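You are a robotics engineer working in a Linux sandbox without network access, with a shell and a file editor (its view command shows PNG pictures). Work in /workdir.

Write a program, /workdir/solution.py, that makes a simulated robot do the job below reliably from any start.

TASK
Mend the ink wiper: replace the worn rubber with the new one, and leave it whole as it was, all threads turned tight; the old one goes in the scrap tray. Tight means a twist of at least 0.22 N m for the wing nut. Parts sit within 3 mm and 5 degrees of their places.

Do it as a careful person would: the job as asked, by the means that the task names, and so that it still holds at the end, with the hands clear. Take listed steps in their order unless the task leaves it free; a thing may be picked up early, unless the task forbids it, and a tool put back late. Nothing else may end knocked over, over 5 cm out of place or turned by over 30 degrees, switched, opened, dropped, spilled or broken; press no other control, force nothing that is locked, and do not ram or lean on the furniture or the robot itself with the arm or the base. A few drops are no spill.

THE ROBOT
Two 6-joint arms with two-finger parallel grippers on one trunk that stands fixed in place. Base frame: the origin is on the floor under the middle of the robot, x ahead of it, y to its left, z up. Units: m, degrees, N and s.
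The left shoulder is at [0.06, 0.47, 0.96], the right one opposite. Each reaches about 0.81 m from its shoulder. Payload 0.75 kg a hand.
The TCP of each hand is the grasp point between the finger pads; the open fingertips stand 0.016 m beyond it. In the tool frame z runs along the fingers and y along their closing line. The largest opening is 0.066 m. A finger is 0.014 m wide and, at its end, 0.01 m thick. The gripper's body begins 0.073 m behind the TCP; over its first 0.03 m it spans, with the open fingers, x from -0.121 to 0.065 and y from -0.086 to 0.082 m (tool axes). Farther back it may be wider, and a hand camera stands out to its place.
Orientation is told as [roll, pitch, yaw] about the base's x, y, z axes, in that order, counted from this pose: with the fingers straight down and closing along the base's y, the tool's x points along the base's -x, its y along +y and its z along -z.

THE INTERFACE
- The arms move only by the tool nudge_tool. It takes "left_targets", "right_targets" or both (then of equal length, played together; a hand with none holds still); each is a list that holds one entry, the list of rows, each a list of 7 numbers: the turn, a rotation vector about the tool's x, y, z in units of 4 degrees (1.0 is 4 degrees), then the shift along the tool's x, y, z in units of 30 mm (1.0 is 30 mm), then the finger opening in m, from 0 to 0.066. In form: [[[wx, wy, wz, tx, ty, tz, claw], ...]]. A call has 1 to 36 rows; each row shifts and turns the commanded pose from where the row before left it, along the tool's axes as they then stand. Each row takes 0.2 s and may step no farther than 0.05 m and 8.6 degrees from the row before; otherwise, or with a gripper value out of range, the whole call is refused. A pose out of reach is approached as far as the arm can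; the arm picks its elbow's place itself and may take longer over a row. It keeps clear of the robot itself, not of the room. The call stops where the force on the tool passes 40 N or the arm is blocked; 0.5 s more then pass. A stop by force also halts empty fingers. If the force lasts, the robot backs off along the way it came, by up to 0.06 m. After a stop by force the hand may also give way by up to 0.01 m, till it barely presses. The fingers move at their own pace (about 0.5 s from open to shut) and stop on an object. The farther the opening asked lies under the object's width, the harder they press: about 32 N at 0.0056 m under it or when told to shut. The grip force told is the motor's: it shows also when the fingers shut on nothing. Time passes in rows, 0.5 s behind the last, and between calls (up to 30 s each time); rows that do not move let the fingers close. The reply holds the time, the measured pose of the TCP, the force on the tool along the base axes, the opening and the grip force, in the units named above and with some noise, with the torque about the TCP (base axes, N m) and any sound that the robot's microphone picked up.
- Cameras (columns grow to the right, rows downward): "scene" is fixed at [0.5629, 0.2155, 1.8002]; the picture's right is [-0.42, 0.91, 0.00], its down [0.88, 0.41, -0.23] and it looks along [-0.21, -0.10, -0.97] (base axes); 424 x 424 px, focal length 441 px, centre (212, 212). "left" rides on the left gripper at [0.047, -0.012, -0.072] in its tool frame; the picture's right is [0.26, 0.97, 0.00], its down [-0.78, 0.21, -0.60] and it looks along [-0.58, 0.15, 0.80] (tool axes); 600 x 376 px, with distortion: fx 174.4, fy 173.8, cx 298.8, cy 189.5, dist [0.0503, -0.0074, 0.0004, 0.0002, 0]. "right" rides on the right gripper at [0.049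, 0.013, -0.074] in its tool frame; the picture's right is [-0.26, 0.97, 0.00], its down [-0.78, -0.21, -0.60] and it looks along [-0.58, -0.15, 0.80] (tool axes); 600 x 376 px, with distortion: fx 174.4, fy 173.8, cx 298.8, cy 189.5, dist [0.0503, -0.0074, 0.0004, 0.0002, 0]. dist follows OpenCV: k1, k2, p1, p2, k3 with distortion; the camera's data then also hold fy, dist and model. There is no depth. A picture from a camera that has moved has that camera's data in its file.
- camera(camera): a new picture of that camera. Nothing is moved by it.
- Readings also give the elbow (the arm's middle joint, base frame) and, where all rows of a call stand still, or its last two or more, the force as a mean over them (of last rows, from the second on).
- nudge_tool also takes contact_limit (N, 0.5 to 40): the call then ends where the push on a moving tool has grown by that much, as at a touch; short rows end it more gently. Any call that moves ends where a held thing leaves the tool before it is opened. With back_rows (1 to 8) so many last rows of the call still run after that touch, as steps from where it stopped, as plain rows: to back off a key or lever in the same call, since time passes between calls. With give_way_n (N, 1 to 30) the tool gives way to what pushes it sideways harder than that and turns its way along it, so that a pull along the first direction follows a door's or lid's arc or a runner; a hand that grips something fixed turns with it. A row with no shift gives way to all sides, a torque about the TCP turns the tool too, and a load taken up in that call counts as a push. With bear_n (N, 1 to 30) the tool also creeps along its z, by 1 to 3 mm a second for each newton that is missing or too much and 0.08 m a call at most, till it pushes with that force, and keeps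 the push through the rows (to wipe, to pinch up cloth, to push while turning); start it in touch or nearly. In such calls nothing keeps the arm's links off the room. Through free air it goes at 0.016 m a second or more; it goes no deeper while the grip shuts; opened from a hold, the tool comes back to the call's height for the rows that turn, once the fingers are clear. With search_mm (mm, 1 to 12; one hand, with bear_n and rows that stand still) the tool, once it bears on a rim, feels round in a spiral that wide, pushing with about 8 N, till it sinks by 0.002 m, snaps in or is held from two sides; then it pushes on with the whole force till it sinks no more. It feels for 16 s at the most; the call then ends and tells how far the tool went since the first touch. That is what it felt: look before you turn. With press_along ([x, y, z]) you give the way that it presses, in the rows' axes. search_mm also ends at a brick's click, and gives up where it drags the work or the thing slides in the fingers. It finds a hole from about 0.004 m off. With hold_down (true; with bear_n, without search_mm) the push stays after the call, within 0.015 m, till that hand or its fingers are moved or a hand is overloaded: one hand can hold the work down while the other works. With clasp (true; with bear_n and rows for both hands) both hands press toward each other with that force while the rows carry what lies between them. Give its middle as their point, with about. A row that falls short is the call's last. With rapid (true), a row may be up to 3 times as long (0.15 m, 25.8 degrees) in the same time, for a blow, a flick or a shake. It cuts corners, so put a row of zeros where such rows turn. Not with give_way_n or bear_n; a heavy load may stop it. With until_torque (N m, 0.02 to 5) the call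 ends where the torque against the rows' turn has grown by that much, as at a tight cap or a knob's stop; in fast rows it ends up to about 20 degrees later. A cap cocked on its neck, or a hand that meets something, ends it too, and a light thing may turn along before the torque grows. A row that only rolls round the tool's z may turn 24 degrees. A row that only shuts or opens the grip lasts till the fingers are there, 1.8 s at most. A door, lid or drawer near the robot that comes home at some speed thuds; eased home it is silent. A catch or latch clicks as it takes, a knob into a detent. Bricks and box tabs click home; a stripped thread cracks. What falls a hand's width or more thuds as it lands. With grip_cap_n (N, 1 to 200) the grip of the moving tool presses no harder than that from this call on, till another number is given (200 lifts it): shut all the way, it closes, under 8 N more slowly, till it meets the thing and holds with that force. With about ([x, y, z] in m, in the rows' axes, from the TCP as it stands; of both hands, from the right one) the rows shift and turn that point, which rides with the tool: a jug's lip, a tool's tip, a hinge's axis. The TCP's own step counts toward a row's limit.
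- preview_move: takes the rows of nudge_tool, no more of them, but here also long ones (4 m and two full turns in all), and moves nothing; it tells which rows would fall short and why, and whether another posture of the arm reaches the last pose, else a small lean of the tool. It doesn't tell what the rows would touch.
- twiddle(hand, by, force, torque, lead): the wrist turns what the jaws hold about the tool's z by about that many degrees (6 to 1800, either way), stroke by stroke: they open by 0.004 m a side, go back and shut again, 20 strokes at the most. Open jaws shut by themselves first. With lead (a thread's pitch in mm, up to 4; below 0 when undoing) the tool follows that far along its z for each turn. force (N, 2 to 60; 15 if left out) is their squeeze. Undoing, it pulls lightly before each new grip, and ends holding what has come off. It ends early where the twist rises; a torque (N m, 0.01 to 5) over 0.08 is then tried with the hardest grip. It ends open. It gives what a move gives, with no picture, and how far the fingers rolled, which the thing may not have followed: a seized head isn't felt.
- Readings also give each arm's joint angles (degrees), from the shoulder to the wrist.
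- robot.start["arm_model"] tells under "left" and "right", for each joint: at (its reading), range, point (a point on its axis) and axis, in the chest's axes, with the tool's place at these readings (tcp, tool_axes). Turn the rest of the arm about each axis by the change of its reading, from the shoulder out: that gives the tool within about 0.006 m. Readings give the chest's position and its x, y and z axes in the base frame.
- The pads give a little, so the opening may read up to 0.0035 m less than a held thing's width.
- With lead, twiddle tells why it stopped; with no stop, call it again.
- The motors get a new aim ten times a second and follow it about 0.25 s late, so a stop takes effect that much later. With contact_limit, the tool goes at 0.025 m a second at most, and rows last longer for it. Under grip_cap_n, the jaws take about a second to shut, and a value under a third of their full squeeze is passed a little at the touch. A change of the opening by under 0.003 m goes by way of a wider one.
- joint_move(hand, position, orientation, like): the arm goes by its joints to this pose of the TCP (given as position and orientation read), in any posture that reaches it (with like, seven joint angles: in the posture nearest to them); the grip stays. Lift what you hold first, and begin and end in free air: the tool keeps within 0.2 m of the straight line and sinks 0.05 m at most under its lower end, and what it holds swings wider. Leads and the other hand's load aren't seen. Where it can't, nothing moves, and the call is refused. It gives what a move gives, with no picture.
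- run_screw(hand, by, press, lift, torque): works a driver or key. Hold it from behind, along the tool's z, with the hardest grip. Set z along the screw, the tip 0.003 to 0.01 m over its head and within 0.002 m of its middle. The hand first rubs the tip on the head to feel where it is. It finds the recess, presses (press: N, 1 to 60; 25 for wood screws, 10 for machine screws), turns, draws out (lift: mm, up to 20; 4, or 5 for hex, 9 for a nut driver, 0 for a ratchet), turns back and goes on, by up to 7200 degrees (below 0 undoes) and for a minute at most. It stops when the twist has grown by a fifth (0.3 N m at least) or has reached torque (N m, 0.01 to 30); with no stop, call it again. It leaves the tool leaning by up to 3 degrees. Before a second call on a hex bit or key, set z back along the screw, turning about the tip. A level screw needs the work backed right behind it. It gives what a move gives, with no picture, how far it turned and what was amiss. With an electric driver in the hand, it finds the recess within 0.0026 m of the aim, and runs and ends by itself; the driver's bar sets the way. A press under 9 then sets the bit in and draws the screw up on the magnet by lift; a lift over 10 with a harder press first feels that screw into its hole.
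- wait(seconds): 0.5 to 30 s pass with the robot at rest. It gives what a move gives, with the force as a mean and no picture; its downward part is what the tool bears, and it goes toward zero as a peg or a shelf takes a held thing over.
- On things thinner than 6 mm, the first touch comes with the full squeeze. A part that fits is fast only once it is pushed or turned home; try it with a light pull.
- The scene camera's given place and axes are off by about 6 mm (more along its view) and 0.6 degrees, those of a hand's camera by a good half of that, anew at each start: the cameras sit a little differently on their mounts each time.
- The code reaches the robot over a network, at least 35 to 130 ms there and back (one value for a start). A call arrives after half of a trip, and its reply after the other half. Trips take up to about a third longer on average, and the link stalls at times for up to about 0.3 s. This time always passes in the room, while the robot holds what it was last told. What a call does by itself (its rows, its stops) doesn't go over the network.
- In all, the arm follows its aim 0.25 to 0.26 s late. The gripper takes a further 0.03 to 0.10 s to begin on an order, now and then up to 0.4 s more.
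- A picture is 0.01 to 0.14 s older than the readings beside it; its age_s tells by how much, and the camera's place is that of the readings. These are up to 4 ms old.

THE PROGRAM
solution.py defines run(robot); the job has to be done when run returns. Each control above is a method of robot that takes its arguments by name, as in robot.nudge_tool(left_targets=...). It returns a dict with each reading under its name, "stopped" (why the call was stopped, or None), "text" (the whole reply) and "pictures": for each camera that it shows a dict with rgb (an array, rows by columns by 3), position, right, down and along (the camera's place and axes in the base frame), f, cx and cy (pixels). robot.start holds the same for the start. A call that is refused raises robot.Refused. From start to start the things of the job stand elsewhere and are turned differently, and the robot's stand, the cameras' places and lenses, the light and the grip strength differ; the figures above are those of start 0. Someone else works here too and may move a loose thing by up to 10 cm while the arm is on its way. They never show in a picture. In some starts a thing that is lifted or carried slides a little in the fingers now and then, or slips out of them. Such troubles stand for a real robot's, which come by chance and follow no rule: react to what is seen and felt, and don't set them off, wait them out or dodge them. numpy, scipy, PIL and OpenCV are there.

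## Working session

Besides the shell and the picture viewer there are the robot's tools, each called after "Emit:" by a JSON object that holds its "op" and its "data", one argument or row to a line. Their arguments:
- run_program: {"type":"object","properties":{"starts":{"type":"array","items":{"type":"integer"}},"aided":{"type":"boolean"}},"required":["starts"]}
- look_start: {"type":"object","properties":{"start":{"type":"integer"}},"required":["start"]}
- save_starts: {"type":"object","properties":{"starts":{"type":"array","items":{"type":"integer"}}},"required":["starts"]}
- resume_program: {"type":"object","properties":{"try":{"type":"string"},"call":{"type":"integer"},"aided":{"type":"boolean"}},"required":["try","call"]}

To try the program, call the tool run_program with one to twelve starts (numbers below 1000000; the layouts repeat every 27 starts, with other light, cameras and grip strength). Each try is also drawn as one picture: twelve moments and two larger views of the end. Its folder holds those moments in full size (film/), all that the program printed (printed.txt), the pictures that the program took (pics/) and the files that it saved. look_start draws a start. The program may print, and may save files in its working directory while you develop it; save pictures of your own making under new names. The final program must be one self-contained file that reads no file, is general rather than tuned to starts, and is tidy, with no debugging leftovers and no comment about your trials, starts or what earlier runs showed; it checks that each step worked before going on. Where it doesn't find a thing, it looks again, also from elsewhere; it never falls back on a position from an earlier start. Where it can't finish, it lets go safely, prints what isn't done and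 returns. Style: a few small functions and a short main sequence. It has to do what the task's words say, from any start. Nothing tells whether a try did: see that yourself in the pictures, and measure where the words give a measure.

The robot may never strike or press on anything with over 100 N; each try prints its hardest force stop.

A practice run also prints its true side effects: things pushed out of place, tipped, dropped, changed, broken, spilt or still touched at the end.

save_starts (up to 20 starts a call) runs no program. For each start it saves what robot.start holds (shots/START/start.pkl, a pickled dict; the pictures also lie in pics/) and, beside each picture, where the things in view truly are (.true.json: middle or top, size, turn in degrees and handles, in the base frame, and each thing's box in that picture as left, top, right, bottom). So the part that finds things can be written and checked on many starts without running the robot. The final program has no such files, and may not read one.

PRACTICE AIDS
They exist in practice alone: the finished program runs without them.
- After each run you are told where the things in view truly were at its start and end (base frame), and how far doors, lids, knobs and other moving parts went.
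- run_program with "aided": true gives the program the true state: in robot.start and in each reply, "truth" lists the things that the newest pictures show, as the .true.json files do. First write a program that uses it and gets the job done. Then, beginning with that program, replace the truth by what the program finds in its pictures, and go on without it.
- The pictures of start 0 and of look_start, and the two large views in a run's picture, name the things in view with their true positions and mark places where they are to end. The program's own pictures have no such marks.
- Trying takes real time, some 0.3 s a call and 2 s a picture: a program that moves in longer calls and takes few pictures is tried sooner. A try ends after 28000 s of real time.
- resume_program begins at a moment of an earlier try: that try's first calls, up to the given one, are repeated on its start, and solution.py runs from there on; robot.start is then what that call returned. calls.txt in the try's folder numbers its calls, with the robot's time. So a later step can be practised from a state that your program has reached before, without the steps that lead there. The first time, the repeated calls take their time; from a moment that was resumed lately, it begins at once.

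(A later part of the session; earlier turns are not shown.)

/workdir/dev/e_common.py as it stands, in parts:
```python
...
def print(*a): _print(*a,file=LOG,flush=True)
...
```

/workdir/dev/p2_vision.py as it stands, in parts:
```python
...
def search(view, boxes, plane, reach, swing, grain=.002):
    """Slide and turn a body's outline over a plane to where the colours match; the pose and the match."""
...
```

View /workdir/start0/pics/000_scene.png

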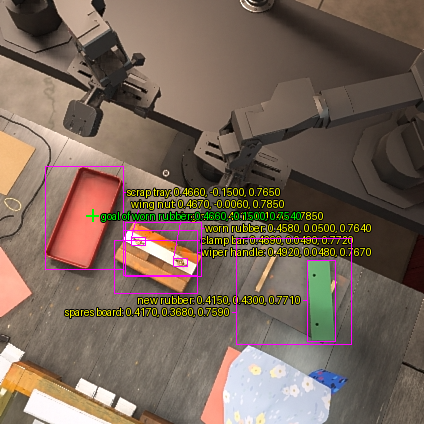

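```bash
cd /workdir; sed -n 317,404p runs/027_start38/log.txt | cut -c1-230
```

```text
1168 c928 ===== fasten wing nut1
1168 c928 survey wiper wing nut1
1175 c931  missing scrap tray
1175 c931 examine wing nut1
1180 c933  locate wing nut1 [ 0.8 -0.8  0.   0.   0.   0. ] s0.86 n203 k1 [ 519.6 -254.7  750.    -1.7] wing[369.  87. 785.]y76.0t0 wing[ 526. -260.  759.]y2.0t0
1180 c933 leg right g0.0 [356.7 -21.4 782.5  71.6] True
1180 c933 take right wing nut1 g0.0
1183 c935  locate wing nut1 [-1.   0.5  0.   0.   0.   0. ] s0.84 n374 k1 [ 518.6 -254.2  750.    -1.7] wing[369.  87. 785.]y76.0t0 wing[ 526. -260.  759.]y2.0t0
1185 c937  locate wing nut1 [-0.5 -0.6  0.   0.   0.   0. ] s0.84 n622 k1 [ 518.1 -254.7  750.    -1.7] wing[369.  87. 785.]y76.0t0 wing[ 526. -260.  759.]y2.0t0
1195 c949  creep 45.1>14.3 of 8.0 TOUCH [0.4 0.1 0. ] tilt0.3 b[0.15, -0.15]
1197 c952  creep 16.0>20.9 of 20.0  [-1.   0.5 -0.2] tilt0.4 b[0.01, -0.18]
1202 c959  creep 20.4>22.4 of 22.0  [-0.5 -0.7  0.1] tilt0.7 b[-0.03, -0.26]
1207 c964  closed w32.5 [-0.3  0.5 23.3]
1210 c968  creep 23.3>32.8 of 33.3  [ 1.1 -0.2 -0.3] tilt0.3 b[-0.12, -0.28]
1210 c969  regard [-0.4  0.4 -0.  -0.  -0.  -0.6] s0.87 n913 k1 rel [273.4 178.4   9.9  -0.2  -0.2  92.2] true [-55.2   0.8  35.  168. ]t0 [286.1 168.8  20.   94. ]t1
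1210 c969 leg right g0.0 [356.7 -21.4 782.5  71.6] True
1210 c969 start_nut right
1216 c972  locate wiper [-2.5 -1.3  1.7 -0.1 -0.7 -0.3] s0.76 n282 k2 d[0.12, 0.09, 0.21]
1216 c972  regard [-1.1 -0.6 -0.  -0.   0.  -4.6] s0.84 n902 k1 rel [  58.3    0.3   68.8   -1.5    0.5 -160.8] true [-55.2   0.8  35.  168. ]t0 [  57.8    0.8   79.  -155. ]t9
1219 c974  locate wiper [ 0.4 -0.7 -0.5  0.1 -0.1  0.1] s0.79 n258 k2 d[0.12, 0.07, 0.15]
1219 c974  regard [-0.1  0.1  0.  -0.   0.  -1.1] s0.84 n898 k1 rel [  51.4    0.7   51.7   -0.7    0.4 -157.9] true [-55.2   0.8  35.  168. ]t0 [  50.8    0.5   62.  -151. ]t9
1225 c980  locate wiper [-0.2  0.2  0.3  0.1 -0.  -0. ] s0.77 n249 k2 d[0.12, 0.07, 0.14]
1225 c980  regard [ 0.   0.1 -0.   0.   0.  -0. ] s0.83 n887 k1 rel [  53.     0.5   45.    -0.5    0.3 -156.9] true [-55.2   0.8  35.  168. ]t0 [  51.8    0.5   55.  -150. ]t10
1236 c992  creep 67.2>56.0 of 49.9 TOUCH [ 0.1 -0.4  0.3] tilt0.2 b[0.21, -0.2]
1236 c993  locate wiper [-0.   0.2 -0.3  0.4  0.1 -0. ] s0.73 n213 k2 d[0.11, 0.08, 0.13]
1236 c993  regard [-0.   0.  -0.   0.  -0.   1.7] s0.80 n862 k1 rel [  54.6   -0.    33.5   -0.1   -0.7 -155.3] true [-55.2   0.8  35.  168. ]t0 [  53.9   -0.4   43.  -150. ]t10
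1244 c995  wind -> False roll -160 z 31.1 w32.4 T0.0 F[-1.2, -5.3, 5.5]
1244 c995  release lead 0.43 T 0.0 F [-1.2, -5.3, 5.5] w 0.0324
1251 c1003 creep 53.4>69.3 of 69.4  [0.  0.5 0.1] tilt0.2 b[-0.08, -0.31]
1252 c1004run_down wing nut1
1252 c1004 approach wing nut1 -1
1252 c1004  examine wing nut1
1258 c1006   locate wiper [ 2.1 -2.6 -0.2  0.2  0.3 -1.8] s0.95 n437 k2 d[0.11, 0.23, 0.44]
1260 c1008  locate wiper [ 0.1 -0.7  0.3 -0.3 -0.1  0. ] s0.98 n257 k2 d[0.11, 0.23, 0.44]
1260 c1008  TROUBLE a wing nut is not on its stud
1260 c1008free_hands
1264 c1012survey wiper wing nut1
1270 c1016 missing scrap tray
1270 c1016examine wing nut1
1276 c1018 locate wing nut1 [-18.2 -11.8  18.    0.    0.   16.9] s0.75 n186 k4 [371.1 -25.2 768.  151.4] wing[368.  85. 785.]y75.0t0 wing[378. -29. 784.]y161.0t22
1276 c1018free_hands
1280 c1022survey wiper wing nut1
1284 c1025 update wing nut1 [412.4  66.9 768.   91.3] wing[368.  85. 785.]y75.0t0 wing[378. -29. 784.]y161.0t22
1284 c1025 missing scrap tray
1284 c1025examine wing nut1
1290 c1027 locate wing nut1 [ -6.9  -4.1 -18.    0.    0.   -6. ] s0.67 n230 k7 [416.7  60.2 750.   85.4] wing[368.  85. 785.]y75.0t0 wing[378. -29. 784.]y161.0t22
1290 c1027free_hands
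1297 c1031survey wiper wing nut1
1302 c1034 missing scrap tray wing nut1
1306 c1036 update wing nut1 [414.4  57.8 750.   89.2] wing[368.  85. 785.]y75.0t0 wing[378. -29. 784.]y161.0t22
1306 c1036examine wing nut1
1309 c1038 locate wing nut1 [ 1.8 -2.7  0.   0.   0.  -2.3] s0.57 n166 k6 [417.2  59.5 750.   86.9] wing[368.  85. 785.]y75.0t0 wing[378. -29. 784.]y161.0t22
1309 c1038free_hands
1315 c1042survey wiper wing nut1
1320 c1045 missing scrap tray wing nut1
1324 c1047 update wing nut1 [414.1  56.9 750.   89.5] wing[368.  85. 785.]y75.0t0 wing[378. -29. 784.]y161.0t22
1324 c1047examine wing nut1
1327 c1049 locate wing nut1 [ 4.9 -2.9  0.   0.   0.  -2.5] s0.51 n150 k6 [417.1  61.8 750.   86.9] wing[368.  85. 785.]y75.0t0 wing[378. -29. 784.]y161.0t22
1327 c1049free_hands
1333 c1053survey wiper wing nut1
1337 c1056 missing scrap tray wing nut1
1342 c1058examine wing nut1
1344 c1060 locate wing nut1 [-0.3  0.2  0.   0.   0.  -0. ] s0.60 n170 k6 [416.9  61.4 750.   86.9] wing[368.  85. 785.]y75.0t0 wing[378. -29. 784.]y161.0t22
1344 c1060free_hands
1349 c1064survey wiper wing nut1
1353 c1067 missing scrap tray wing nut1
1358 c1069 update wing nut1 [414.3  57.  750.   85.5] wing[368.  85. 785.]y75.0t0 wing[378. -29. 784.]y161.0t22
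1358 c1069examine wing nut1
1361 c1071 locate wing nut1 [ 4.6 -2.8  0.   0.   0.   0.6] s0.58 n169 k6 [417.4  61.4 750.   86.1] wing[368.  85. 785.]y75.0t0 wing[378. -29. 784.]y161.0t22
1361 c1071free_hands
1367 c1075survey wiper wing nut1
1371 c1078 missing scrap tray wing nut1
1376 c1080examine wing nut1
1378 c1082 locate wing nut1 [-0.1  0.3  0.   0.   0.   1.1] s0.55 n157 k6 [417.   61.3 750.   87.2] wing[368.  85. 785.]y75.0t0 wing[378. -29. 784.]y161.0t22
1378 c1082free_hands
1383 c1086survey wiper wing nut1
1388 c1089 missing scrap tray wing nut1
1392 c1091 update wing nut1 [414.2  56.8 750.   89.3] wing[368.  85. 785.]y75.0t0 wing[378. -29. 784.]y161.0t22
1392 c1091examine wing nut1
1395 c1093 locate wing nut1 [ 3.9 -2.9  0.   0.   0.  -2.3] s0.56 n160 k6 [417.1  60.6 750.   87. ] wing[368.  85. 785.]y75.0t0 wing[378. -29. 784.]y161.0t22
1395 c1093free_hands
1401 c1097survey wiper wing nut1
1405 c1100 missing scrap tray wing nut1
1410 c1102examine wing nut1
1412 c1104 locate wing nut1 [0.6 0.4 0.  0.  0.  0. ] s0.58 n168 k6 [416.8  61.2 750.   87. ] wing[368.  85. 785.]y75.0t0 wing[378. -29. 784.]y161.0t22
1412 c1104free_hands
1418 c1108free_hands
1425 c1114END real 1456
```

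```bash
cd /workdir; sed -n 1,75p runs/027_start34/log.txt | cut -c1-220; cat runs/027_start34/printed.txt | head -20
```

```text
   0 c0   survey wiper scrap tray new rubber
  10 c5    update wiper [ 474.5   81.9  750.  -104. ] 
  10 c5    update scrap tray [ 584.  -90.  750. -180.] scrap[590. -94. 765.]y-89.0t0
  10 c5    update new rubber [497.3 353.9 762.   20. ] new[510. 340. 770.]y22.0t6
  10 c5    update spares board [ 538.  384.  750. -104.] spares[549. 382. 759.]y-107.0t0
  10 c5   ===== put_by wing nut0
  10 c5   survey wiper wing nut0
  10 c6   wiper_leg left g0.0 [ -7.3 -12.1   0.    0.    0.    0. ]
  10 c6   examine wiper
  24 c13   calibrate -> True
  24 c14   locate wiper [-7.8 -3.1 -0.1 -3.3 -1.4  4.2] s0.94 n347 k2 d[0.24, 0.22, 0.39]
  27 c16   locate wiper [ 1.1  0.2  1.  -0.1 -0.2 -0.2] s0.95 n354 k2 d[0.22, 0.24, 0.41]
  27 c16  wiper_leg left g0.4 [ -2.3 -31.5   0.    0.    0.   16. ]
  27 c16  take left wiper g0.4
  34 c18   locate wiper [ 0.7  0.5  1.4 -0.1 -0.1 -0.3] s0.96 n206 k2 d[0.39, 0.15, 0.34]
  36 c20   locate wiper [-0.4  0.4 -0.   0.  -0.1  0.3] s0.90 n182 k2 d[0.4, 0.13, 0.24]
  45 c29   creep 59.8>34.1 of 35.9  [ 0.3 -0.1  0. ] tilt0.6 b[0.21, -0.1]
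  49 c33   creep 34.1>35.7 of 35.9  [-1.1 -0.6  0.1] tilt0.7 b[-0.03, 0.02]
  57 c42   closed w25.3 [-9.9  0.1 35.8]
  61 c47   creep 35.8>53.3 of 45.8  [-2.6  2.   0.1] tilt0.8 b[-0.28, 0.04]
  61 c48   regard [-0. -0. -0.  0.  0.  0.] s0.10 n18 k4 d[5.97, 0.66, 1.78] rel [ 1.5  3.6 17.7  0.9 -0.3 -0.1] true 
  61 c48   TROUBLE the wiper does not sit in the fingers as it should
  61 c48  free_hands
  63 c49   STOP stopped in row 1 (left hand): the held thing left the tool; the commanded pose is now the measured one
  63 c49   TROUBLE the left arm was stopped: stopped in row 1 (left hand): the held thing left the tool; the commanded pose is now the measured one
  63 c49  free_hands
  67 c53   creep 61.9>86.1 of 85.9  [-1.8  0.9  0.1] tilt1.1 b[0.27, 0.02]
  70 c56  survey wiper wing nut0
  77 c60  wiper_leg left g0.5 [-11.9 -34.    0.    0.    0.    8. ]
  77 c60  examine wiper
  85 c62   locate wiper [-3.1 -4.9 -1.5 -0.   0.3  1. ] s0.95 n356 k2 d[0.22, 0.21, 0.37]
  85 c62  wiper_leg left g0.5 [-56.  -23.7   0.    0.    0.    0. ]
  85 c62  take left wiper g0.5
  93 c64   locate wiper [ 0.7  0.8  1.1 -0.6 -0.4 -0.2] s0.96 n312 k2 d[0.12, 0.12, 0.2]
  95 c66   locate wiper [-0.2  0.4  0.1  0.3  0.   0.3] s0.93 n229 k2 d[0.15, 0.1, 0.16]
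 104 c75   creep 54.7>35.1 of 34.9  [-0.4 -0.5  0.2] tilt0.6 b[0.29, -0.58]
 108 c80   creep 37.4>34.8 of 34.9  [-0.7  0.4 -0.2] tilt0.4 b[0.24, -0.34]
 114 c86   creep 37.6>34.6 of 34.9  [-0.1 -0.1 -0.2] tilt0.3 b[0.37, -0.22]
 116 c88   closed w25.3 [ 3.9  0.6 34.7]
 120 c93   creep 34.7>44.2 of 44.7  [ 0.3 -0.2 -0.4] tilt0.6 b[-0.25, 0.07]
 120 c94   regard [-0.2  0.2  0.1  0.3 -0.  -0.1] s0.84 n117 k4 d[1.09, 0.11, 0.28] rel [-0.1 -0.   9.7 -0.3  0.1  0.5] true 
 123 c95  lay left 
 131 c103  creep 46.1>35.0 of 22.6 TOUCH [-0.2  1.5 -0.4] tilt1.8 b[0.28, -0.18]
 131 c103  release lead 0.8 T -0.04 F [0.1, 0.5, 9.3] w 0.0253
 137 c109  creep 35.2>51.3 of 51.2  [-0.1  0.5 -0. ] tilt0.4 b[-0.03, 0.03]
 138 c111  locate wiper [ 0.2 -0.7  0.3 -0.3 -0.2 -0.1] s0.94 n373 k2 d[0.13, 0.11, 0.21]
 138 c111 unscrew wing nut0
 138 c111  approach wing nut0 1
 138 c111   examine wing nut0
 145 c113    locate wiper [ 0.4 -1.4 -2.   1.1 -0.2  0.3] s0.95 n278 k2 d[0.14, 0.28, 0.44]
 148 c115   locate wiper [-0.8  0.4  0.7  0.6 -0.2  0.1] s0.95 n279 k2 d[0.13, 0.17, 0.25]
 148 c115   size_up -> [26.  -1.1] fit z 27.0 s0.70 true [-54.4   0.9  35.    0. ]t0 [55.   0.7 35.   0. ]t0
 154 c117   locate wiper [-0.   1.1 -0.4 -0.6  0.6  0.4] s0.77 n199 k2 d[0.1, 0.13, 0.19]
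 154 c117   size_up -> [26.  -0.6] fit z 25.6 s0.77 true [-54.4   0.9  35.    0. ]t0 [55.   0.7 35.   0. ]t0
 165 c128  creep 70.2>48.4 of 48.0  [ 0.6 -0.8  0.1] tilt1.4 b[0.04, -0.0]
 171 c132  wind -> False roll 20 z 26.5 w32.5 T-0.06 F[1.7, -1.4, 10.6]
 176 c136  locate wiper [-0.9 -0.2 -0.  -0.2 -0.1  0.4] s0.80 n201 k2 d[0.1, 0.13, 0.19]
 176 c136  size_up -> [ 26.5 176.9] fit z 26.0 s0.78 true [-55.4   0.7  36.  178. ]t0 [55.   0.7 35.   0. ]t0
 179 c138  creep 46.8>47.9 of 48.5  [ 0.6 -0.3  0.1] tilt1.4 b[-0.12, 0.02]
 185 c142  wind -> False roll 18 z 27.0 w32.2 T-0.12 F[0.5, -1.6, 10.3]
 198 c152  wind -> False roll 18 z 27.5 w32.5 T-0.11 F[-4.2, 1.4, 11.7]
 204 c156  creep 47.2>50.7 of 49.5  [-0.7  0.9 -0.1] tilt2.9 b[-0.04, -0.01]
 211 c161  wind -> False roll 17 z 28.0 w32.4 T-0.08 F[-4.4, 1.7, 12.0]
 214 c165  locate wiper [-0.2  0.5 -0.4  0.8 -0.2  0.5] s0.90 n226 k2 d[0.19, 0.18, 0.18]
 214 c165  size_up -> [28. -9.] fit z 28.6 s0.77 true [-54.2  -0.   37.   -8. ]t0 [56.   0.9 35.   0. ]t0
 222 c171  wind -> False roll 159 z 28.4 w32.4 T-0.09 F[0.6, -0.6, 13.7]
 232 c180  creep 48.7>50.0 of 50.4  [-0.2  0.2  0.2] tilt2.9 b[-0.11, -0.1]
 238 c184  wind -> False roll 159 z 28.9 w32.5 T-0.05 F[-2.2, 2.8, 11.7]
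 244 c189  creep 48.9>53.2 of 50.9  [-0.7  0.9  0.1] tilt3.7 b[-0.06, -0.14]
 246 c191  creep 53.4>51.6 of 50.9  [1.3 0.1 0.3] tilt3.3 b[0.02, -0.24]
 256 c199  wind -> False roll 158 z 29.4 w32.4 T-0.1 F[-1.6, 1.4, 14.7]
 260 c203  locate wiper [-1.1 -0.7 -0.6 -0.4  0.3 -0.6] s0.91 n181 k2 d[0.12, 0.24, 0.38]
 260 c203  size_up -> [ 29.4 127.8] fit z 29.5 s0.78 true [-55.4   0.7  39.  130. ]t0 [55.   0.7 35.   0. ]t0
 268 c208  wind -> False roll 150 z 29.9 w32.3 T-0.03 F[-2.6, 1.9, 9.8]
 275 c213  creep 48.9>51.9 of 51.9  [-0.5 -0.4  0.1] tilt3.9 b[-0.15, -0.06]
Beginning again: the wiper does not sit in the fingers as it should
Beginning again: the left arm was stopped: stopped in row 1 (left hand): the held thing left the tool; the commanded pose is now the measured one
Beginning again: there is no way to move the wing nut
Beginning again: there is no way to move the wing nut
Beginning again: there is no way to move the wing nut
Beginning again: there is no way to move the wing nut
Beginning again: there is no way to move the wing nut
Beginning again: there is no way to move the wing nut
Beginning again: there is no way to move the wing nut
Beginning again: there is no way to move the wing nut
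Beginning again: there is no way to move the wing nut
Beginning again: there is no way to move the wing nut
Stopped: the work on the wing nut keeps failing. Not done: put_by wing nut, put_by clamp bar, remove worn rubber, fit new rubber, fit clamp bar, fasten wing nut, fasten wing nut, throw_out worn rubber
While withdrawing: there is no way to move the wing nut
```

```bash
cd /workdir; grep -n -E "=====|TROUBLE|STOP|SOUND|comes_off|regard|lay|leg |release|closed|locate wing" runs/027_start34/log.txt | sed -n 14,70p | cut -c1-250
```

```text
44: 131 c103  release lead 0.8 T -0.04 F [0.1, 0.5, 9.3] w 0.0253
89: 330 c256  comes_off -> False [-54.   -0.7  32.    2.4  -1.3 -63.8] true [-55.4   0.7  42.  -65. ]t1 [55.   0.7 36.   0. ]t1
95: 346 c270  comes_off -> True [-54.8   0.2  40.8  -0.2   0.8 113.9] true [-56.2   0.5  51.  114. ]t4 [54.6  0.4 35.   0. ]t0
97: 348 c273  regard [ 0.9  0.3  0.  -0.  -0.   2.8] s0.57 n542 k1 rel [-55.5   1.2  47.6  -0.2   0.9 116.8] true [-56.2   0.5  57.  114. ]t3 [54.6  0.4 35.   0. ]t0
98: 348 c273 leg left g0.0 [508.8 420.  758.    0. ] False
99: 348 c273 lay left 
101: 359 c281  release lead 0.15 T -0.02 F [-6.9, 0.3, 12.8] w 0.0324
103: 367 c290  locate wing nut0 [ 0.9 -1.8  0.   0.   0.  -3.4] s0.84 n332 k1 [510.8 417.6 758.   -3.5] wing[515. 427. 767.]y-3.0t0 wing[458.  90. 785.]y-103.0t0
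104: 367 c290 ===== put_by wing nut1
106: 374 c294 wiper_leg left g0.4 [53.2 -8.6  0.   0.   0.   8. ]
152: 602 c462  comes_off -> False [ 53.2  -0.7  32.4  -4.9   2.5 -57.4] true [-287.4  -22.1   17.   101. ]t0 [ 55.3   0.4  42.  -55. ]t0
159: 621 c479  comes_off -> True [ 56.2   0.3  44.7   1.2  -0.7 123. ] true [-287.4  -22.1   17.   101. ]t0 [ 56.5  -0.3  54.  125. ]t5
161: 625 c482  regard [-1.  -0.6  0.   0.  -0.   4.3] s0.46 n440 k1 rel [ 56.9  -0.2  50.2   1.2  -0.6 127.3] true [-287.4  -22.1   17.   101. ]t0 [ 56.3   0.7  59.  125. ]t5
179: 668 c528 release lead 0.2 T 0.0 F [0.5, -1.4, 7.7] w 0.0324
```

```bash
cd /workdir; for s in 29 32 36 38 39 45 49; do echo "== $s"; grep -E "regard" runs/027_start$s/log.txt | awk '{$1=$1};1' | grep -E "\]t[0-9]+ \[" | sed -E 's/regard \[([^]]*)\] (s[0-9.]+).*rel (\[[^]]*\]) true/\2 \3 |/' | cut -c1-170; done | head -150
```

```text
== 29
383 c306 s0.51 [-53.1 2. 51.4 0.6 0.8 117.1] | [-53.9 2.1 61. 110. ]t6 [55.6 -0.1 35. 0. ]t0
596 c483 s0.15 [ 52.1 1.3 48.4 -0. 0.2 168.7] | [-336.7 113.6 9. 93. ]t0 [ 52.8 0.6 56. 168. ]t0
988 c833 s0.72 [-343.4 105.4 10.1 0.1 0.2 94.5] | [-338.4 108.7 20. 94. ]t2 [275. 112.9 9. 100. ]t0
996 c836 s0.56 [ -55.1 0.3 75.6 0.5 0.6 -154.3] | [ -57. 2.5 79. -153. ]t1 [275. 112.9 9. 100. ]t0
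998 c838 s0.61 [ -54.1 0.5 51.7 0.1 0. -150.6] | [ -56. 2.7 55. -151. ]t1 [275. 112.9 9. 100. ]t0
1001 c841 s0.62 [ -53.7 2.4 45.2 0.5 0.3 -150.5] | [ -55.4 4.8 48. -153. ]t1 [275. 112.9 9. 100. ]t0
1010 c853 s0.68 [ -55.4 1.5 37.8 0.4 -0.1 -152.7] | [ -57.2 3.5 43. -156. ]t3 [275. 112.9 9. 100. ]t0
1013 c856 s0.70 [ -55.4 1.7 37.7 0.4 -0.1 -152.2] | [ -57.2 3.5 42. -155. ]t4 [275. 112.9 9. 100. ]t0
1018 c863 s0.70 [ -55. 1.6 37.6 0.5 -0. -152.4] | [ -56.2 3.7 42. -155. ]t5 [275. 112.9 9. 100. ]t0
1021 c866 s0.70 [ -54.9 1.5 37.6 0.5 -0. -152.7] | [ -56.2 3.7 42. -156. ]t5 [275. 112.9 9. 100. ]t0
1026 c873 s0.67 [ -53.8 -1.7 36.3 0.3 -0.1 -154.4] | [ -54.5 -0.1 41. -155. ]t0 [276.2 112.1 9. 100. ]t0
1026 c874 s0.67 [ -53.8 -1.7 36.3 0.3 -0.1 -155. ] | [ -54.5 -0.1 41. -155. ]t0 [276.2 112.1 9. 100. ]t0
1033 c881 s0.69 [ -53.8 -1.5 36.2 0.8 0.2 -152.9] | [ -54.9 0.9 41. -154. ]t0 [277.9 106.3 9. 99. ]t0
1304 c1098 s0.77 [280.9 124.9 10. -0.3 -0.2 100.7] | [-55.4 0.7 35. 177. ]t0 [282.5 127.8 20. 101. ]t1
1310 c1101 s0.87 [ 56. 3.3 69.8 -0.9 -0.7 -147.7] | [-55.4 0.7 35. 177. ]t0 [ 55.6 2.8 79. -147. ]t0
1312 c1103 s0.88 [ 53.9 0.8 52.1 -0.6 0.3 -148.6] | [-55.4 0.7 35. 177. ]t0 [ 53. 0.3 61. -147. ]t1
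1318 c1109 s0.87 [ 54.1 -0.1 43. -0.3 0.2 -147.7] | [-55.4 0.7 35. 177. ]t0 [ 53.2 -0.7 52. -147. ]t1
1326 c1119 s0.84 [ 55.1 0.4 32.4 -0.6 0.2 -146.5] | [-55.4 0.7 35. 177. ]t0 [ 55. 0.7 41. -147. ]t0
== 32
266 c220 s0.25 [-56.1 6.5 49.7 0.4 -0.6 146.8] | [-55.3 2.7 58. 147. ]t1 [54.7 -0.1 35. 0. ]t0
476 c392 s0.41 [ 55.6 1.2 49.5 0.8 -0.4 135. ] | [-149.5 -20.9 9. 107. ]t0 [ 54.8 1.8 58. 135. ]t3
959 c844 s0.73 [-158.3 -17.6 9.5 0.1 0. 109. ] | [-151.1 -15.9 19. 108. ]t1 [-122.4 -98. 17. 106. ]t0
969 c847 s0.70 [-52.5 -1.2 77.1 -0.4 -0.2 -28.2] | [-53.3 -3. 80. -27. ]t2 [-122.4 -98. 17. 106. ]t0
972 c849 s0.66 [-54.1 1.4 53.6 0.3 -0.1 -25.2] | [-55.2 -0.5 56. -25. ]t1 [-122.4 -98. 17. 106. ]t0
978 c855 s0.62 [-56.1 1. 45. 0.4 0.2 -25.9] | [-57.1 -1.1 48. -26. ]t1 [-122.4 -98. 17. 106. ]t0
985 c864 s0.56 [-55.1 3.9 39.5 0.5 -0.3 -28.2] | [-55.2 -0.5 41. -27. ]t0 [-122.4 -98. 17. 106. ]t0
987 c867 s0.58 [-55.2 3.9 39.5 0.4 -0.3 -26.2] | [-55.2 -0.5 41. -25. ]t0 [-122.4 -98. 17. 106. ]t0
1036 c915 s0.45 [-55.1 -0.8 36.5 -0. -0.1 -22.5] | [-55.6 0.5 51. -26. ]t0 [-123.5 -95.6 17. 104. ]t0
1044 c918 s0.79 [-54.2 5.9 69.3 0.5 -0.6 149.2] | [-52.9 8.6 86. 149. ]t0 [-123.5 -95.6 17. 104. ]t0
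1046 c920 s0.85 [-53.3 3.1 55. -0. -0.8 151.3] | [-52. 5.8 71. 151. ]t0 [-123.5 -95.6 17. 104. ]t0
1050 c924 s0.80 [-55.3 1.8 45.6 0.1 -0.7 152.8] | [-53.6 4.2 62. 151. ]t0 [-123.5 -95.6 17. 104. ]t0
1062 c938 s0.79 [-54.5 -0.3 26.5 -0.4 0.3 148.1] | [-52.8 1.3 43. 150. ]t0 [-123.5 -95.6 17. 104. ]t0
1170 c1015 s0.86 [-160.8 -142.8 18.7 0.2 -0.3 111.2] | [ -73.2 14.2 32. -131. ]t122 [-156.6 -144.9 28. 109. ]t1
1241 c1083 s0.84 [ 32.7 -89.4 11.3 0.3 0.6 -163.5] | [ -73.2 14.2 32. -131. ]t122 [ 33.8 -90.4 21. -166. ]t1
1430 c1238 s0.64 [-244.6 57.2 12.3 0.1 -0.1 106.3] | [ -73.6 14.8 31. -135. ]t133 [-244.2 49.5 20. 104. ]t4
== 36
351 c282 s0.60 [-53.5 2. 53.1 0.6 0. 161.6] | [-52.8 2.6 62. 164. ]t4 [55.2 0.8 35. 0. ]t0
673 c547 s0.15 [ 52.1 2.1 53.1 -0.4 -0.8 172.3] | [-173.7 34.8 9. 88. ]t0 [ 52.3 1.9 61. 172. ]t1
1071 c872 s0.85 [-171.8 34.6 9.7 0.1 0.2 87.6] | [-173.7 34.8 20. 88. ]t0 [274. 18.2 9. 86. ]t0
1078 c875 s0.70 [ -58.3 1.5 69.1 0.2 0.2 -155.3] | [ -56.8 2.7 79. -155. ]t1 [274. 18.2 9. 86. ]t0
1081 c877 s0.64 [ -54.1 2. 52.1 0.7 0.4 -155.4] | [ -52.7 3.6 62. -155. ]t1 [274. 18.2 9. 86. ]t0
1087 c883 s0.70 [ -54.6 1.2 44.6 0.3 0.1 -153.1] | [ -53.8 1.6 55. -155. ]t1 [274. 18.2 9. 86. ]t0
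1094 c891 s0.80 [ -55.8 -0.7 31.7 -0. -0.5 -156.7] | [ -54.9 -0.3 41. -157. ]t0 [272.9 17.2 9. 86. ]t0
1429 c1118 s0.85 [352.1 -21.1 11.2 0.3 0. 87.1] | [-54.2 -0.2 35. 175. ]t0 [350. 2. 21. 89.]t1
1435 c1121 s0.89 [ 49.8 2.5 72.8 1.1 1.2 -161.9] | [-54.2 -0.2 35. 175. ]t0 [ 51.8 1.5 80. -162. ]t3
1438 c1123 s0.87 [ 54.5 1.4 53.6 -0.2 0.3 -165.5] | [-54.2 -0.2 35. 175. ]t0 [ 55.8 1.7 61. -164. ]t2
1444 c1129 s0.87 [ 56.7 0.4 44.5 -0. -0.2 -164.7] | [-54.2 -0.2 35. 175. ]t0 [ 57.8 0.8 52. -163. ]t2
1452 c1138 s0.83 [ 54.4 -0.1 33.6 -1.3 2.6 -162.9] | [-55.2 -0.2 35. 175. ]t0 [ 54.8 0.6 41. -162. ]t0
== 38
271 c231 s0.71 [-54.7 1. 51. 0.4 1.1 167.7] | [-54.9 0.8 59. 165. ]t4 [55.3 -0.4 35. 0. ]t0
498 c421 s0.30 [ 53.8 0.3 46.4 0.2 -0.8 166.8] | [-194.9 15.3 9. 92. ]t0 [ 53.4 -0.3 57. 164. ]t8
871 c728 s0.84 [-195.4 9.2 11. -0. 0.2 90.8] | [-192.8 15. 20. 93. ]t1 [282.6 153.7 9. 94. ]t0
878 c731 s0.74 [ -54.6 0.8 68.8 0.1 0.7 -158.4] | [ -54.2 0.8 78. -157. ]t0 [282.6 153.7 9. 94. ]t0
880 c733 s0.76 [ -54.2 0.6 52.2 0.4 0.3 -157.2] | [ -53.2 0.9 62. -157. ]t0 [282.6 153.7 9. 94. ]t0
886 c739 s0.80 [ -54.5 0. 43.3 -0.1 -0.1 -156.2] | [ -54.2 -0.2 53. -159. ]t1 [282.6 153.7 9. 94. ]t0
894 c749 s0.82 [ -55.1 -0.1 31.7 -0.3 -0.2 -159.2] | [ -55.6 0.8 41. -162. ]t0 [284.9 148.7 9. 93. ]t0
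1210 c969 s0.87 [273.4 178.4 9.9 -0.2 -0.2 92.2] | [-55.2 0.8 35. 168. ]t0 [286.1 168.8 20. 94. ]t1
1216 c972 s0.84 [ 58.3 0.3 68.8 -1.5 0.5 -160.8] | [-55.2 0.8 35. 168. ]t0 [ 57.8 0.8 79. -155. ]t9
1219 c974 s0.84 [ 51.4 0.7 51.7 -0.7 0.4 -157.9] | [-55.2 0.8 35. 168. ]t0 [ 50.8 0.5 62. -151. ]t9
1225 c980 s0.83 [ 53. 0.5 45. -0.5 0.3 -156.9] | [-55.2 0.8 35. 168. ]t0 [ 51.8 0.5 55. -150. ]t10
1236 c993 s0.80 [ 54.6 -0. 33.5 -0.1 -0.7 -155.3] | [-55.2 0.8 35. 168. ]t0 [ 53.9 -0.4 43. -150. ]t10
== 39
198 c163 s0.55 [-55.2 3.2 49.8 -0.4 0.5 151.2] | [-54.9 2.6 59. 147. ]t3 [55.4 -0.4 35. 0. ]t0
414 c346 s0.49 [ 57. 1.4 50.9 -1. 1. 143. ] | [ 105. -110.8 9. 40. ]t0 [ 55.8 2. 58. 141. ]t2
883 c714 s0.62 [ 111. -107.7 10. -0.3 0.2 38.8] | [ 105.7 -110.1 20. 40. ]t1 [ 51.6 -181.1 9. 43. ]t0
895 c718 s0.72 [-53.5 3.1 69.7 -0. 0.1 -31.8] | [-55.1 5.2 78. -27. ]t10 [ 51.6 -181.1 9. 43. ]t0
897 c720 s0.70 [-53.9 2.1 53.3 0.2 0.1 -28.1] | [-55.2 3.7 62. -24. ]t10 [ 51.6 -181.1 9. 43. ]t0
901 c724 s0.70 [-55.5 0.7 43.7 0.3 0.1 -29.6] | [-57.4 1.7 53. -24. ]t10 [ 51.6 -181.1 9. 43. ]t0
911 c737 s0.68 [-55.4 0.9 34.5 0.3 -0.1 -29.5] | [-56.6 2.4 43. -23. ]t10 [ 51.6 -181.1 9. 43. ]t0
1009 c810 s0.51 [ 66.3 -175.8 12.1 0.2 0.1 40.3] | [-41. -20.1 27. 25. ]t142 [ 60.1 -179.2 22. 44. ]t2
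1072 c872 s0.81 [ 113.6 -125.5 10.5 -0.1 0.2 49.7] | [-41. -20.1 27. 25. ]t142 [ 110.3 -129. 20. 50. ]t2
1350 c1051 s0.46 [ -49.2 -154.2 10.7 0. 0.2 41.9] | [-41.7 -20.8 27. 25. ]t141 [ -56.6 -154.4 21. 47. ]t2
1461 c1146 s0.81 [ -31.2 -90. 10.2 -0.4 -0.5 -174.3] | [-41.7 -20.8 27. 25. ]t141 [ -35.4 -89.4 20. -174. ]t1
== 45
285 c234 s0.37 [-56.6 0.5 47.6 0.1 -1.3 161.6] | [-55.8 -0.2 58. 162. ]t4 [54.9 -0.7 35. 0. ]t0
491 c397 s0.27 [ 55.4 0.1 46.6 -0. -1.1 170.5] | [149.4 8.3 9. 98. ]t0 [ 54.7 0.3 56. 169. ]t0
1084 c792 s0.81 [143.8 6.9 11.3 -0.1 0.1 89.2] | [145.2 5.3 21. 88. ]t1 [130.2 199.8 9. 94. ]t0
1090 c795 s0.86 [ -54.2 0.2 68.6 -1.3 0.4 -156.9] | [ -55.3 1.8 78. -157. ]t1 [130.2 199.8 9. 94. ]t0
1093 c797 s0.85 [ -57.7 1.7 53.4 -0.9 1. -156.7] | [ -58.5 3.6 63. -156. ]t1 [130.2 199.8 9. 94. ]t0
1096 c800 s0.85 [ -56.2 0.7 43.5 -0.6 0.2 -155.6] | [ -57.3 1.7 53. -156. ]t1 [130.2 199.8 9. 94. ]t0
1103 c808 s0.85 [ -55. -0.3 32.6 -0.3 -1. -155. ] | [ -55.2 0.9 41. -156. ]t0 [130.2 199.8 9. 94. ]t0
1380 c1013 s0.82 [129.3 204.2 11.9 -0.2 0.2 95.1] | [-54.9 0.9 35. 176. ]t0 [129.9 203.3 22. 95. ]t1
1387 c1016 s0.89 [ 53.5 -0.3 67.8 -0.7 0.2 -160.5] | [-54.9 0.9 35. 176. ]t0 [ 52.8 0.1 77. -161. ]t1
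1389 c1018 s0.89 [ 54.1 -0.7 53.4 -0.6 0.5 -161.5] | [-54.9 0.9 35. 176. ]t0 [ 53.9 -0.8 63. -161. ]t1
1395 c1024 s0.88 [ 53.5 2. 46.7 -0.5 1.2 -160.8] | [-54.9 0.9 35. 176. ]t0 [ 52.5 2.1 56. -160. ]t2
1406 c1037 s0.80 [ 54.7 -0.2 32. -0.6 2.4 -158.1] | [-54.9 0.9 35. 176. ]t0 [ 54.7 0.3 41. -160. ]t0
== 49
272 c223 s0.52 [-54. 0.9 47.3 0.9 0.6 164.1] | [-55. 1.2 57. 158. ]t8 [54.1 -0.2 35. 0. ]t0
500 c403 s0.37 [ 54.9 1.3 48.8 -2.9 -0.1 151.3] | [-221.9 128.7 17. 68. ]t0 [ 54.8 1.7 57. 154. ]t8
929 c608 s0.85 [-223.9 123.6 19. 0.1 0.1 64.6] | [-219.5 131.3 29. 66. ]t1 [296.4 -91.6 9. 71. ]t0
1468 c821 s0.82 [-85.8 145.6 11.9 -0.1 -0.4 73.7] | [-83.3 148.8 22. 73. ]t1 [296.4 -91.6 9. 71. ]t0
1629 c939 s0.67 [296. -86.6 10.3 0.1 0.4 73.3] | [-228.7 105.9 17. 72. ]t0 [295.5 -91.2 20. 71. ]t0
```

```bash
cd /workdir; sed -n 159,200p runs/027_start34/log.txt | cut -c1-250; echo; grep -n -B12 -A8 "left the tool" runs/027_start49/log.txt | cut -c1-250 | head -50
```

```text
 621 c479  comes_off -> True [ 56.2   0.3  44.7   1.2  -0.7 123. ] true [-287.4  -22.1   17.   101. ]t0 [ 56.5  -0.3  54.  125. ]t5
 625 c481  creep 67.3>72.8 of 73.3  [-0.1 -0.2 -0. ] tilt0.1 b[-0.23, -0.23]
 625 c482  regard [-1.  -0.6  0.   0.  -0.   4.3] s0.46 n440 k1 rel [ 56.9  -0.2  50.2   1.2  -0.6 127.3] true [-287.4  -22.1   17.   101. ]t0 [ 56.3   0.7  59.  125. ]t5
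 625 c482 free_hands
 630 c487  creep 72.8>98.0 of 96.8  [-0.7  0.9 -0. ] tilt0.4 b[-0.46, 0.26]
 633 c490 survey wiper wing nut1
 633 c491 free_hands
 636 c493 free_hands
 638 c495 survey wiper wing nut1
 638 c496 free_hands
 640 c498 free_hands
 642 c500 survey wiper wing nut1
 642 c501 free_hands
 645 c503 free_hands
 647 c505 survey wiper wing nut1
 647 c506 free_hands
 650 c508 free_hands
 652 c510 survey wiper wing nut1
 652 c511 free_hands
 668 c528 creep 100.2>56.6 of 16.0 TOUCH [-0.4  0.7  0.1] tilt1.6 b[0.22, -0.17]
 668 c528 release lead 0.2 T 0.0 F [0.5, -1.4, 7.7] w 0.0324
 675 c535 creep 56.7>72.4 of 72.7  [ 0.4 -0.1 -0.1] tilt0.4 b[-0.3, -0.09]
 676 c536 free_hands
 688 c542 END real 663

158- 594 c474  locate wiper [ 0.5  0.2 -0.3  0.3 -0.2  0.1] s0.94 n381 k2 d[0.07, 0.13, 0.26]
159- 594 c474 leg right g0.0 [ 488.5 -210.3  758.   -24. ] True
160- 594 c474 take right worn rubber g0.0
161- 608 c478  locate wiper [-0.7 -0.2  3.7  0.7 -1.9 -0.4] s0.92 n330 k2 d[0.09, 0.13, 0.23]
162- 611 c480  locate wiper [-0.5 -0.4  0.8  0.4 -0.   0.3] s0.90 n299 k2 d[0.11, 0.1, 0.17]
163- 620 c490  creep 48.6>26.2 of 26.8  [-0.2 -0.5 -0.2] tilt0.4 b[0.2, -0.31]
164- 625 c495  closed w49.3 [  6.7 -11.2  16.5]
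165- 633 c505  creep 26.5>57.5 of 55.5  [-0.3 -0.8 -0.2] tilt0.4 b[-0.35, 0.04]
166- 633 c506  regard [ 1.2  0.2  0.5 -0.4  0.3  0.2] s0.98 n121 k4 d[0.96, 0.08, 0.23] rel [ 0.3  0.7 41.6 -0.7 -0.   0.6] true [-0.4 -0.8 45.   0. ]t0
167- 633 c506 leg right g0.0 [ 488.5 -210.3  758.   -24. ] True
168- 633 c506 scrap right
169- 633 c506  leg right g0.0 [ 488.5 -210.3  758.   -24. ] True
170: 645 c507  STOP stopped in row 4 (right hand): the held thing left the tool; the commanded pose is now the measured one
171: 645 c507  TROUBLE the right arm was stopped: stopped in row 4 (right hand): the held thing left the tool; the commanded pose is now the measured one
172- 645 c507 free_hands
173- 648 c511 survey wiper worn rubber
174- 655 c515 examine worn rubber
175- 660 c517  locate worn rubber [ 0.5 53.7 11.5 -0.5  1.2  0.5] s0.80 n130 k32 d[0.23, 0.71, 0.67] [424.2  21.  761.5 -70.6] worn[351.  -4. 772.]y-72.0t52
176- 660 c517  check_seat -> False [ 0.6 52.8 11.5 -0.5  1.2  1.2] true [ 2.8 -5.  22.  -2. ]t52
177- 660 c517 leg right g1.1 [ 479.1 -231.3  758.   156. ] True
178- 660 c517 take right worn rubber g1.1
179- 682 c521  locate worn rubber [ 22.8 -14.6  12.8  12.4  -2.4  -1.1] s0.65 n103 k40 d[4.6, 0.47, 4.7] [418.2  -5.6 773.9 -71.5] worn[351.  -4. 772.]y-72.0t52
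```

```bash
cd /workdir; for d in runs/02[3-7]_*; do n=$(grep -c "left the tool" $d/log.txt); [ $n -gt 0 ] && echo $d $n && grep -B4 "STOP.*left the tool" $d/log.txt | cut -c1-150; done | head -70; for s in 36 45; do echo == $s; grep -B14 -A3 TROUBLE runs/027_start$s/log.txt | cut -c1-220; done
```

```text
runs/023_start12 4
 510 c412  regard [ 0.3  0.4 -0.1 -0.2 -0.3 -0.2] s0.98 n119 k3 d[0.92, 0.07, 0.22] rel [-1.1  2.6 40.  -0.7  0.2 -1.7] true [ 0.8  0.3 44.   0. ]t0
 510 c412 leg right g0.0 [ 427.6 -351.4  758.  -172. ] True
 510 c412 scrap right
 510 c412  leg right g0.0 [ 427.6 -351.4  758.  -172. ] True
 519 c413  STOP stopped in row 4 (right hand): the held thing left the tool; the commanded pose is now the measured one
--
 565 c447  regard [-0.3 -0.5  0.3 -0.3  0.  -0.1] s0.96 n115 k3 d[0.89, 0.07, 0.22] rel [ -4.6 -46.9  12.   -0.4  -0.2  -0.4] true [ -6.1 -48.2  15.  
 565 c447 leg right g0.0 [ 427.6 -351.4  758.  -172. ] True
 565 c447 scrap right
 565 c447  leg right g0.0 [ 427.6 -351.4  758.  -172. ] True
 577 c449  STOP stopped in row 18 (right hand): the held thing left the tool; the commanded pose is now the measured one
runs/026_start12 2
 712 c533  creep 30.6>40.7 of 40.6  [-0.1  0.2  0.1] tilt0.1 b[-0.14, -0.05]
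 712 c534  regard [-2.2 -2.4 -2.1 -3.2  1.  -2.3] s0.98 n158 k4 d[0.15, 0.08, 0.16] rel [-226.7   37.7   18.1  -15.1  -30.1  128.2] true [-226.2   42.
 712 c534 leg right g0.5 [428.1 -85.2 760.  -44. ] True
 712 c534 seat right
 719 c535  STOP stopped in row 5 (right hand): the held thing left the tool; the commanded pose is now the measured one
runs/027_start32 4
 985 c864  regard [-0.2  1.  -0.  -0.  -0.  -1.7] s0.56 n536 k1 rel [-55.1   3.9  39.5   0.5  -0.3 -28.2] true [-55.2  -0.5  41.  -27. ]t0 [-122.4  -9
 987 c866  creep 62.2>62.2 of 58.8 TOUCH [-3.4  0.9  0.1] tilt0.1 b[0.04, -0.2]
 987 c867  locate wiper [ 0.  -0.3 -0.1  0.   0.   0.2] s0.81 n308 k2 d[0.11, 0.08, 0.13]
 987 c867  regard [-0. -0. -0. -0.  0. -0.] s0.58 n560 k1 rel [-55.2   3.9  39.5   0.4  -0.3 -26.2] true [-55.2  -0.5  41.  -25. ]t0 [-122.4  -98.    
 990 c869  STOP stopped in row 1 (left hand): the held thing left the tool; the commanded pose is now the measured one
--
1430 c1237 creep 22.6>34.3 of 32.6  [-0.7 -0.1  0. ] tilt0.2 b[-0.34, -0.01]
1430 c1238 regard [ 1.7 -1.   0.   0.  -0.   2.8] s0.64 n621 k1 rel [-244.6   57.2   12.3    0.1   -0.1  106.3] true [ -73.6   14.8   31.  -135. ]t133
1430 c1238leg left g0.0 [463.3 390.  758.    0. ] False
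1430 c1238lay left 
1438 c1243 STOP stopped in row 1 (left hand): the held thing left the tool; the commanded pose is now the measured one
runs/027_start34 2
  61 c47   creep 35.8>53.3 of 45.8  [-2.6  2.   0.1] tilt0.8 b[-0.28, 0.04]
  61 c48   regard [-0. -0. -0.  0.  0.  0.] s0.10 n18 k4 d[5.97, 0.66, 1.78] rel [ 1.5  3.6 17.7  0.9 -0.3 -0.1] true 
  61 c48   TROUBLE the wiper does not sit in the fingers as it should
  61 c48  free_hands
  63 c49   STOP stopped in row 1 (left hand): the held thing left the tool; the commanded pose is now the measured one
runs/027_start45 2
 612 c498  regard [-0.3  0.2 -0.9  0.   0.4  0.2] s0.95 n115 k4 d[0.93, 0.08, 0.22] rel [-0.8 -0.1 40.8 -0.4 -0.   0.2] true [-1.3 -0.1 45.   0. ]t0
 612 c498 leg right g0.0 [ 401.7 -341.   758.  -164. ] True
 612 c498 scrap right
 612 c498  leg right g0.0 [ 401.7 -341.   758.  -164. ] True
 621 c500  STOP stopped in row 11 (right hand): the held thing left the tool; the commanded pose is now the measured one
runs/027_start49 2
 633 c506  regard [ 1.2  0.2  0.5 -0.4  0.3  0.2] s0.98 n121 k4 d[0.96, 0.08, 0.23] rel [ 0.3  0.7 41.6 -0.7 -0.   0.6] true [-0.4 -0.8 45.   0. ]t0
 633 c506 leg right g0.0 [ 488.5 -210.3  758.   -24. ] True
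 633 c506 scrap right
 633 c506  leg right g0.0 [ 488.5 -210.3  758.   -24. ] True
 645 c507  STOP stopped in row 4 (right hand): the held thing left the tool; the commanded pose is now the measured one
== 36
  30 c16  wiper_leg right g1.1 [ 76.4 -16.2   0.    0.    0.   40. ]
  30 c16  take right wiper g1.1
  48 c25   calibrate -> True
  48 c26   locate wiper [-12.2 -11.5   1.3   1.2   1.    3. ] s0.90 n408 k2 d[0.27, 0.14, 0.35]
  51 c28   locate wiper [ 0.9  4.1  2.3  2.3 -0.1 -0.3] s0.88 n194 k2 d[0.37, 0.12, 0.25]
  54 c30   locate wiper [ 0.1 -0.4  0.5 -0.3 -0.2  0.1] s0.92 n179 k2 d[0.5, 0.09, 0.18]
  65 c42   creep 65.4>44.1 of 36.7 TOUCH [-1.7  1.   0.2] tilt0.8 b[0.17, 0.49]
  67 c45   creep 44.1>48.4 of 48.1  [-0.1 -0.8  0.1] tilt0.8 b[0.28, -0.09]
  74 c53   creep 49.1>36.9 of 36.7  [-0.8  0.8 -0.1] tilt1.3 b[0.32, -0.1]
  80 c59   creep 42.8>36.1 of 36.7  [0.  0.6 0.1] tilt1.1 b[0.4, 0.04]
  88 c68   closed w25.1 [14.5 -2.3 39.3]
  94 c75   creep 39.3>48.9 of 49.3  [ 1.3 -0.6 -0.2] tilt0.8 b[-0.67, 0.76]
  94 c76   regard [-2.4  0.5  0.2  0.  -0.1 -0.3] s0.97 n96 k4 d[1.38, 0.12, 0.2] rel [-1.9 -3.5  9.2 -0.1 -0.7 -0.2] true 
  99 c77  lay right 
 104 c82   TROUBLE something holds the right hand back
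 104 c82  free_hands
 110 c89   creep 47.4>70.9 of 71.4  [ 0. -1. -0.] tilt0.7 b[-0.51, 0.12]
 111 c90  lay right 
== 45
 578 c467 examine worn rubber
 582 c469  locate wiper [ 0.5  1.3 -0.3  0.2  0.1 -0. ] s0.96 n392 k2 d[0.13, 0.16, 0.31]
 582 c469 leg right g0.0 [ 401.7 -341.   758.  -164. ] True
 582 c469 take right worn rubber g0.0
 588 c471  locate wiper [-0.9 -0.8  0.2 -0.3 -0.4 -0.2] s0.95 n331 k2 d[0.12, 0.12, 0.23]
 591 c473  locate wiper [ 0.3 -0.4  0.5  0.2  0.2  0.2] s0.92 n281 k2 d[0.28, 0.1, 0.19]
 601 c484  creep 50.1>27.5 of 26.8  [-0.3 -0.3  0. ] tilt0.5 b[0.28, -0.2]
 603 c486  closed w49.3 [  7.  -11.5  18.4]
 612 c497  creep 28.4>59.3 of 57.4  [-0.2 -0.9  0. ] tilt0.4 b[-0.3, 0.06]
 612 c498  regard [-0.3  0.2 -0.9  0.   0.4  0.2] s0.95 n115 k4 d[0.93, 0.08, 0.22] rel [-0.8 -0.1 40.8 -0.4 -0.   0.2] true [-1.3 -0.1 45.   0. ]t0
 612 c498 leg right g0.0 [ 401.7 -341.   758.  -164. ] True
 612 c498 scrap right
 612 c498  leg right g0.0 [ 401.7 -341.   758.  -164. ] True
 621 c500  STOP stopped in row 11 (right hand): the held thing left the tool; the commanded pose is now the measured one
 621 c500  TROUBLE the right arm was stopped: stopped in row 11 (right hand): the held thing left the tool; the commanded pose is now the measured one
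 621 c500 free_hands
 625 c504 survey wiper worn rubber
 629 c507 examine worn rubbergrep: runs/024_start8/log.txt: No such file or directory
bash: [: -gt: unary operator expected
grep: runs/025_start12/log.txt: No such file or directory
bash: [: -gt: unary operator expected
```

```bash
cd /workdir; for s in 026_start0 026_start8 026_start12 026_start15 026_start26 027_start29 027_start32 027_start36 027_start38 027_start39 027_start45 027_start49; do echo "== $s"; grep -E " regard " runs/$s/log.txt | awk '{$1=$1};1' | grep -vE "\]t[0-9]+ \[" | python3 -c "
import sys,re
for l in sys.stdin:
    m=re.search(r'regard \[([^]]*)\] s([0-9.]+)',l); v=[float(x) for x in m.group(1).split()]
    t=re.search(r'\]t(\d+)',l)
    if abs(v[0])>3.5 or abs(v[2])>2.2 or max(map(abs,v[3:5]))>2.5 or float(m.group(2))<.6: print(re.sub(r' k\d+ d\[[^]]*\]','',l.strip())[:190])
"; done; cat dev/dbg.py | head -60
```

```text
== 026_start0
971 c708 regard [-0.3 -0.1 -2.5 0.1 0.7 0. ] s0.98 n111 rel [ 5.8 -41. 50.1 0. 0.7 0. ] true [ -1.1 -42.1 56. -1. ]t1
== 026_start8
== 026_start12
712 c534 regard [-2.2 -2.4 -2.1 -3.2 1. -2.3] s0.98 n158 rel [-226.7 37.7 18.1 -15.1 -30.1 128.2] true [-226.2 42.8 26. 132. ]t25
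== 026_start15
== 026_start26
== 027_start29
== 027_start32
545 c454 regard [-0.2 -1.1 -0.6 -3.8 0.8 -1.1] s0.81 n91 rel [ 0.4 -3.5 40.3 -3.5 0.6 -1.1] true [-0.2 1.6 45. 0. ]t0
== 027_start36
== 027_start38
== 027_start39
688 c558 regard [-0.4 -0.1 -6. -0.5 2.7 -0.4] s0.96 n139 rel [ -0.6 -43.1 50.9 0.7 2.6 0. ] true [ -2.1 -44.6 55. 0. ]t3
== 027_start45
914 c637 regard [-0.4 -0.1 -4.4 -0.2 2. -0.3] s0.97 n150 rel [ -1.9 -47.3 48.1 0.2 2.2 -1.1] true [ -0.4 -47.2 53. 0. ]t3
== 027_start49
import pickle,sys,glob,json
for f in ('p1_base.py','p2_vision.py','p2b_fingers.py','p2c_nut.py','p3_arm.py','p4_bench.py','p5_plan.py'): exec(open('/workdir/dev/'+f).read())
np.set_printoptions(suppress=True,linewidth=200,precision=2)
def toolpose(rep,h): return shift(*rep[h+'_position'])@turn('xyz',rep[h+'_orientation'])@DOWN
def overlay(view,bodies,sc=3,im=None,crop=True,pad=25):
    if im is None: im=cv2.resize(np.clip(view.rgb[:,:,::-1],0,255).astype(np.uint8),None,fx=sc,fy=sc,interpolation=cv2.INTER_CUBIC)
    al=[]
    for k,(boxes,pose) in enumerate(bodies):
        P,n,ch,alone=expected_edges(view,boxes,pose,[b for j,b in enumerate(bodies) if j!=k])
        P=P[:,:3]
        if not len(P): continue
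        uv=view.pixels(apply(pose,P)); off,met=snap(view,uv,n,ch,2); al.append(uv)
        for q,m,o in zip(uv,met,off):
            cv2.circle(im,tuple(np.round(((q+.5)*sc-.5)*16).astype(int)),20,(255,0,0) if m and abs(o)<1 else (0,0,255) if m else (255,0,255),-1,cv2.LINE_AA,4)
    if crop and al:
        al=np.vstack(al); lo=np.maximum(al.min(0)-pad,0)*sc; hi=(al.max(0)+pad)*sc
        im=im[int(lo[1]):int(hi[1]),int(lo[0]):int(hi[0])]
    return im
def sheet(ims,cols,out='/workdir/dev/a.png',size=None):
    if size: ims=[cv2.resize(i,None,fx=min(size/i.shape[0],size/i.shape[1]),fy=min(size/i.shape[0],size/i.shape[1]),interpolation=cv2.INTER_AREA) for i in ims]
    H=max(i.shape[0] for i in ims);W=max(i.shape[1] for i in ims)
    ims=[cv2.copyMakeBorder(i,0,H-i.shape[0],0,W-i.shape[1],0) for i in ims]
    while len(ims)%cols: ims.append(ims[0]*0)
    cv2.imwrite(out,np.vstack([np.hstack(ims[i:i+cols]) for i in range(0,len(ims),cols)]))
def six(T): return np.r_[T[:3,3]*1000,np.degrees(rotvec(T))]
def load(path):
    d=json.load(open(path[:-4]+'.json')); d['rgb']=cv2.imread(path)[:,:,::-1]; return View(d)
```

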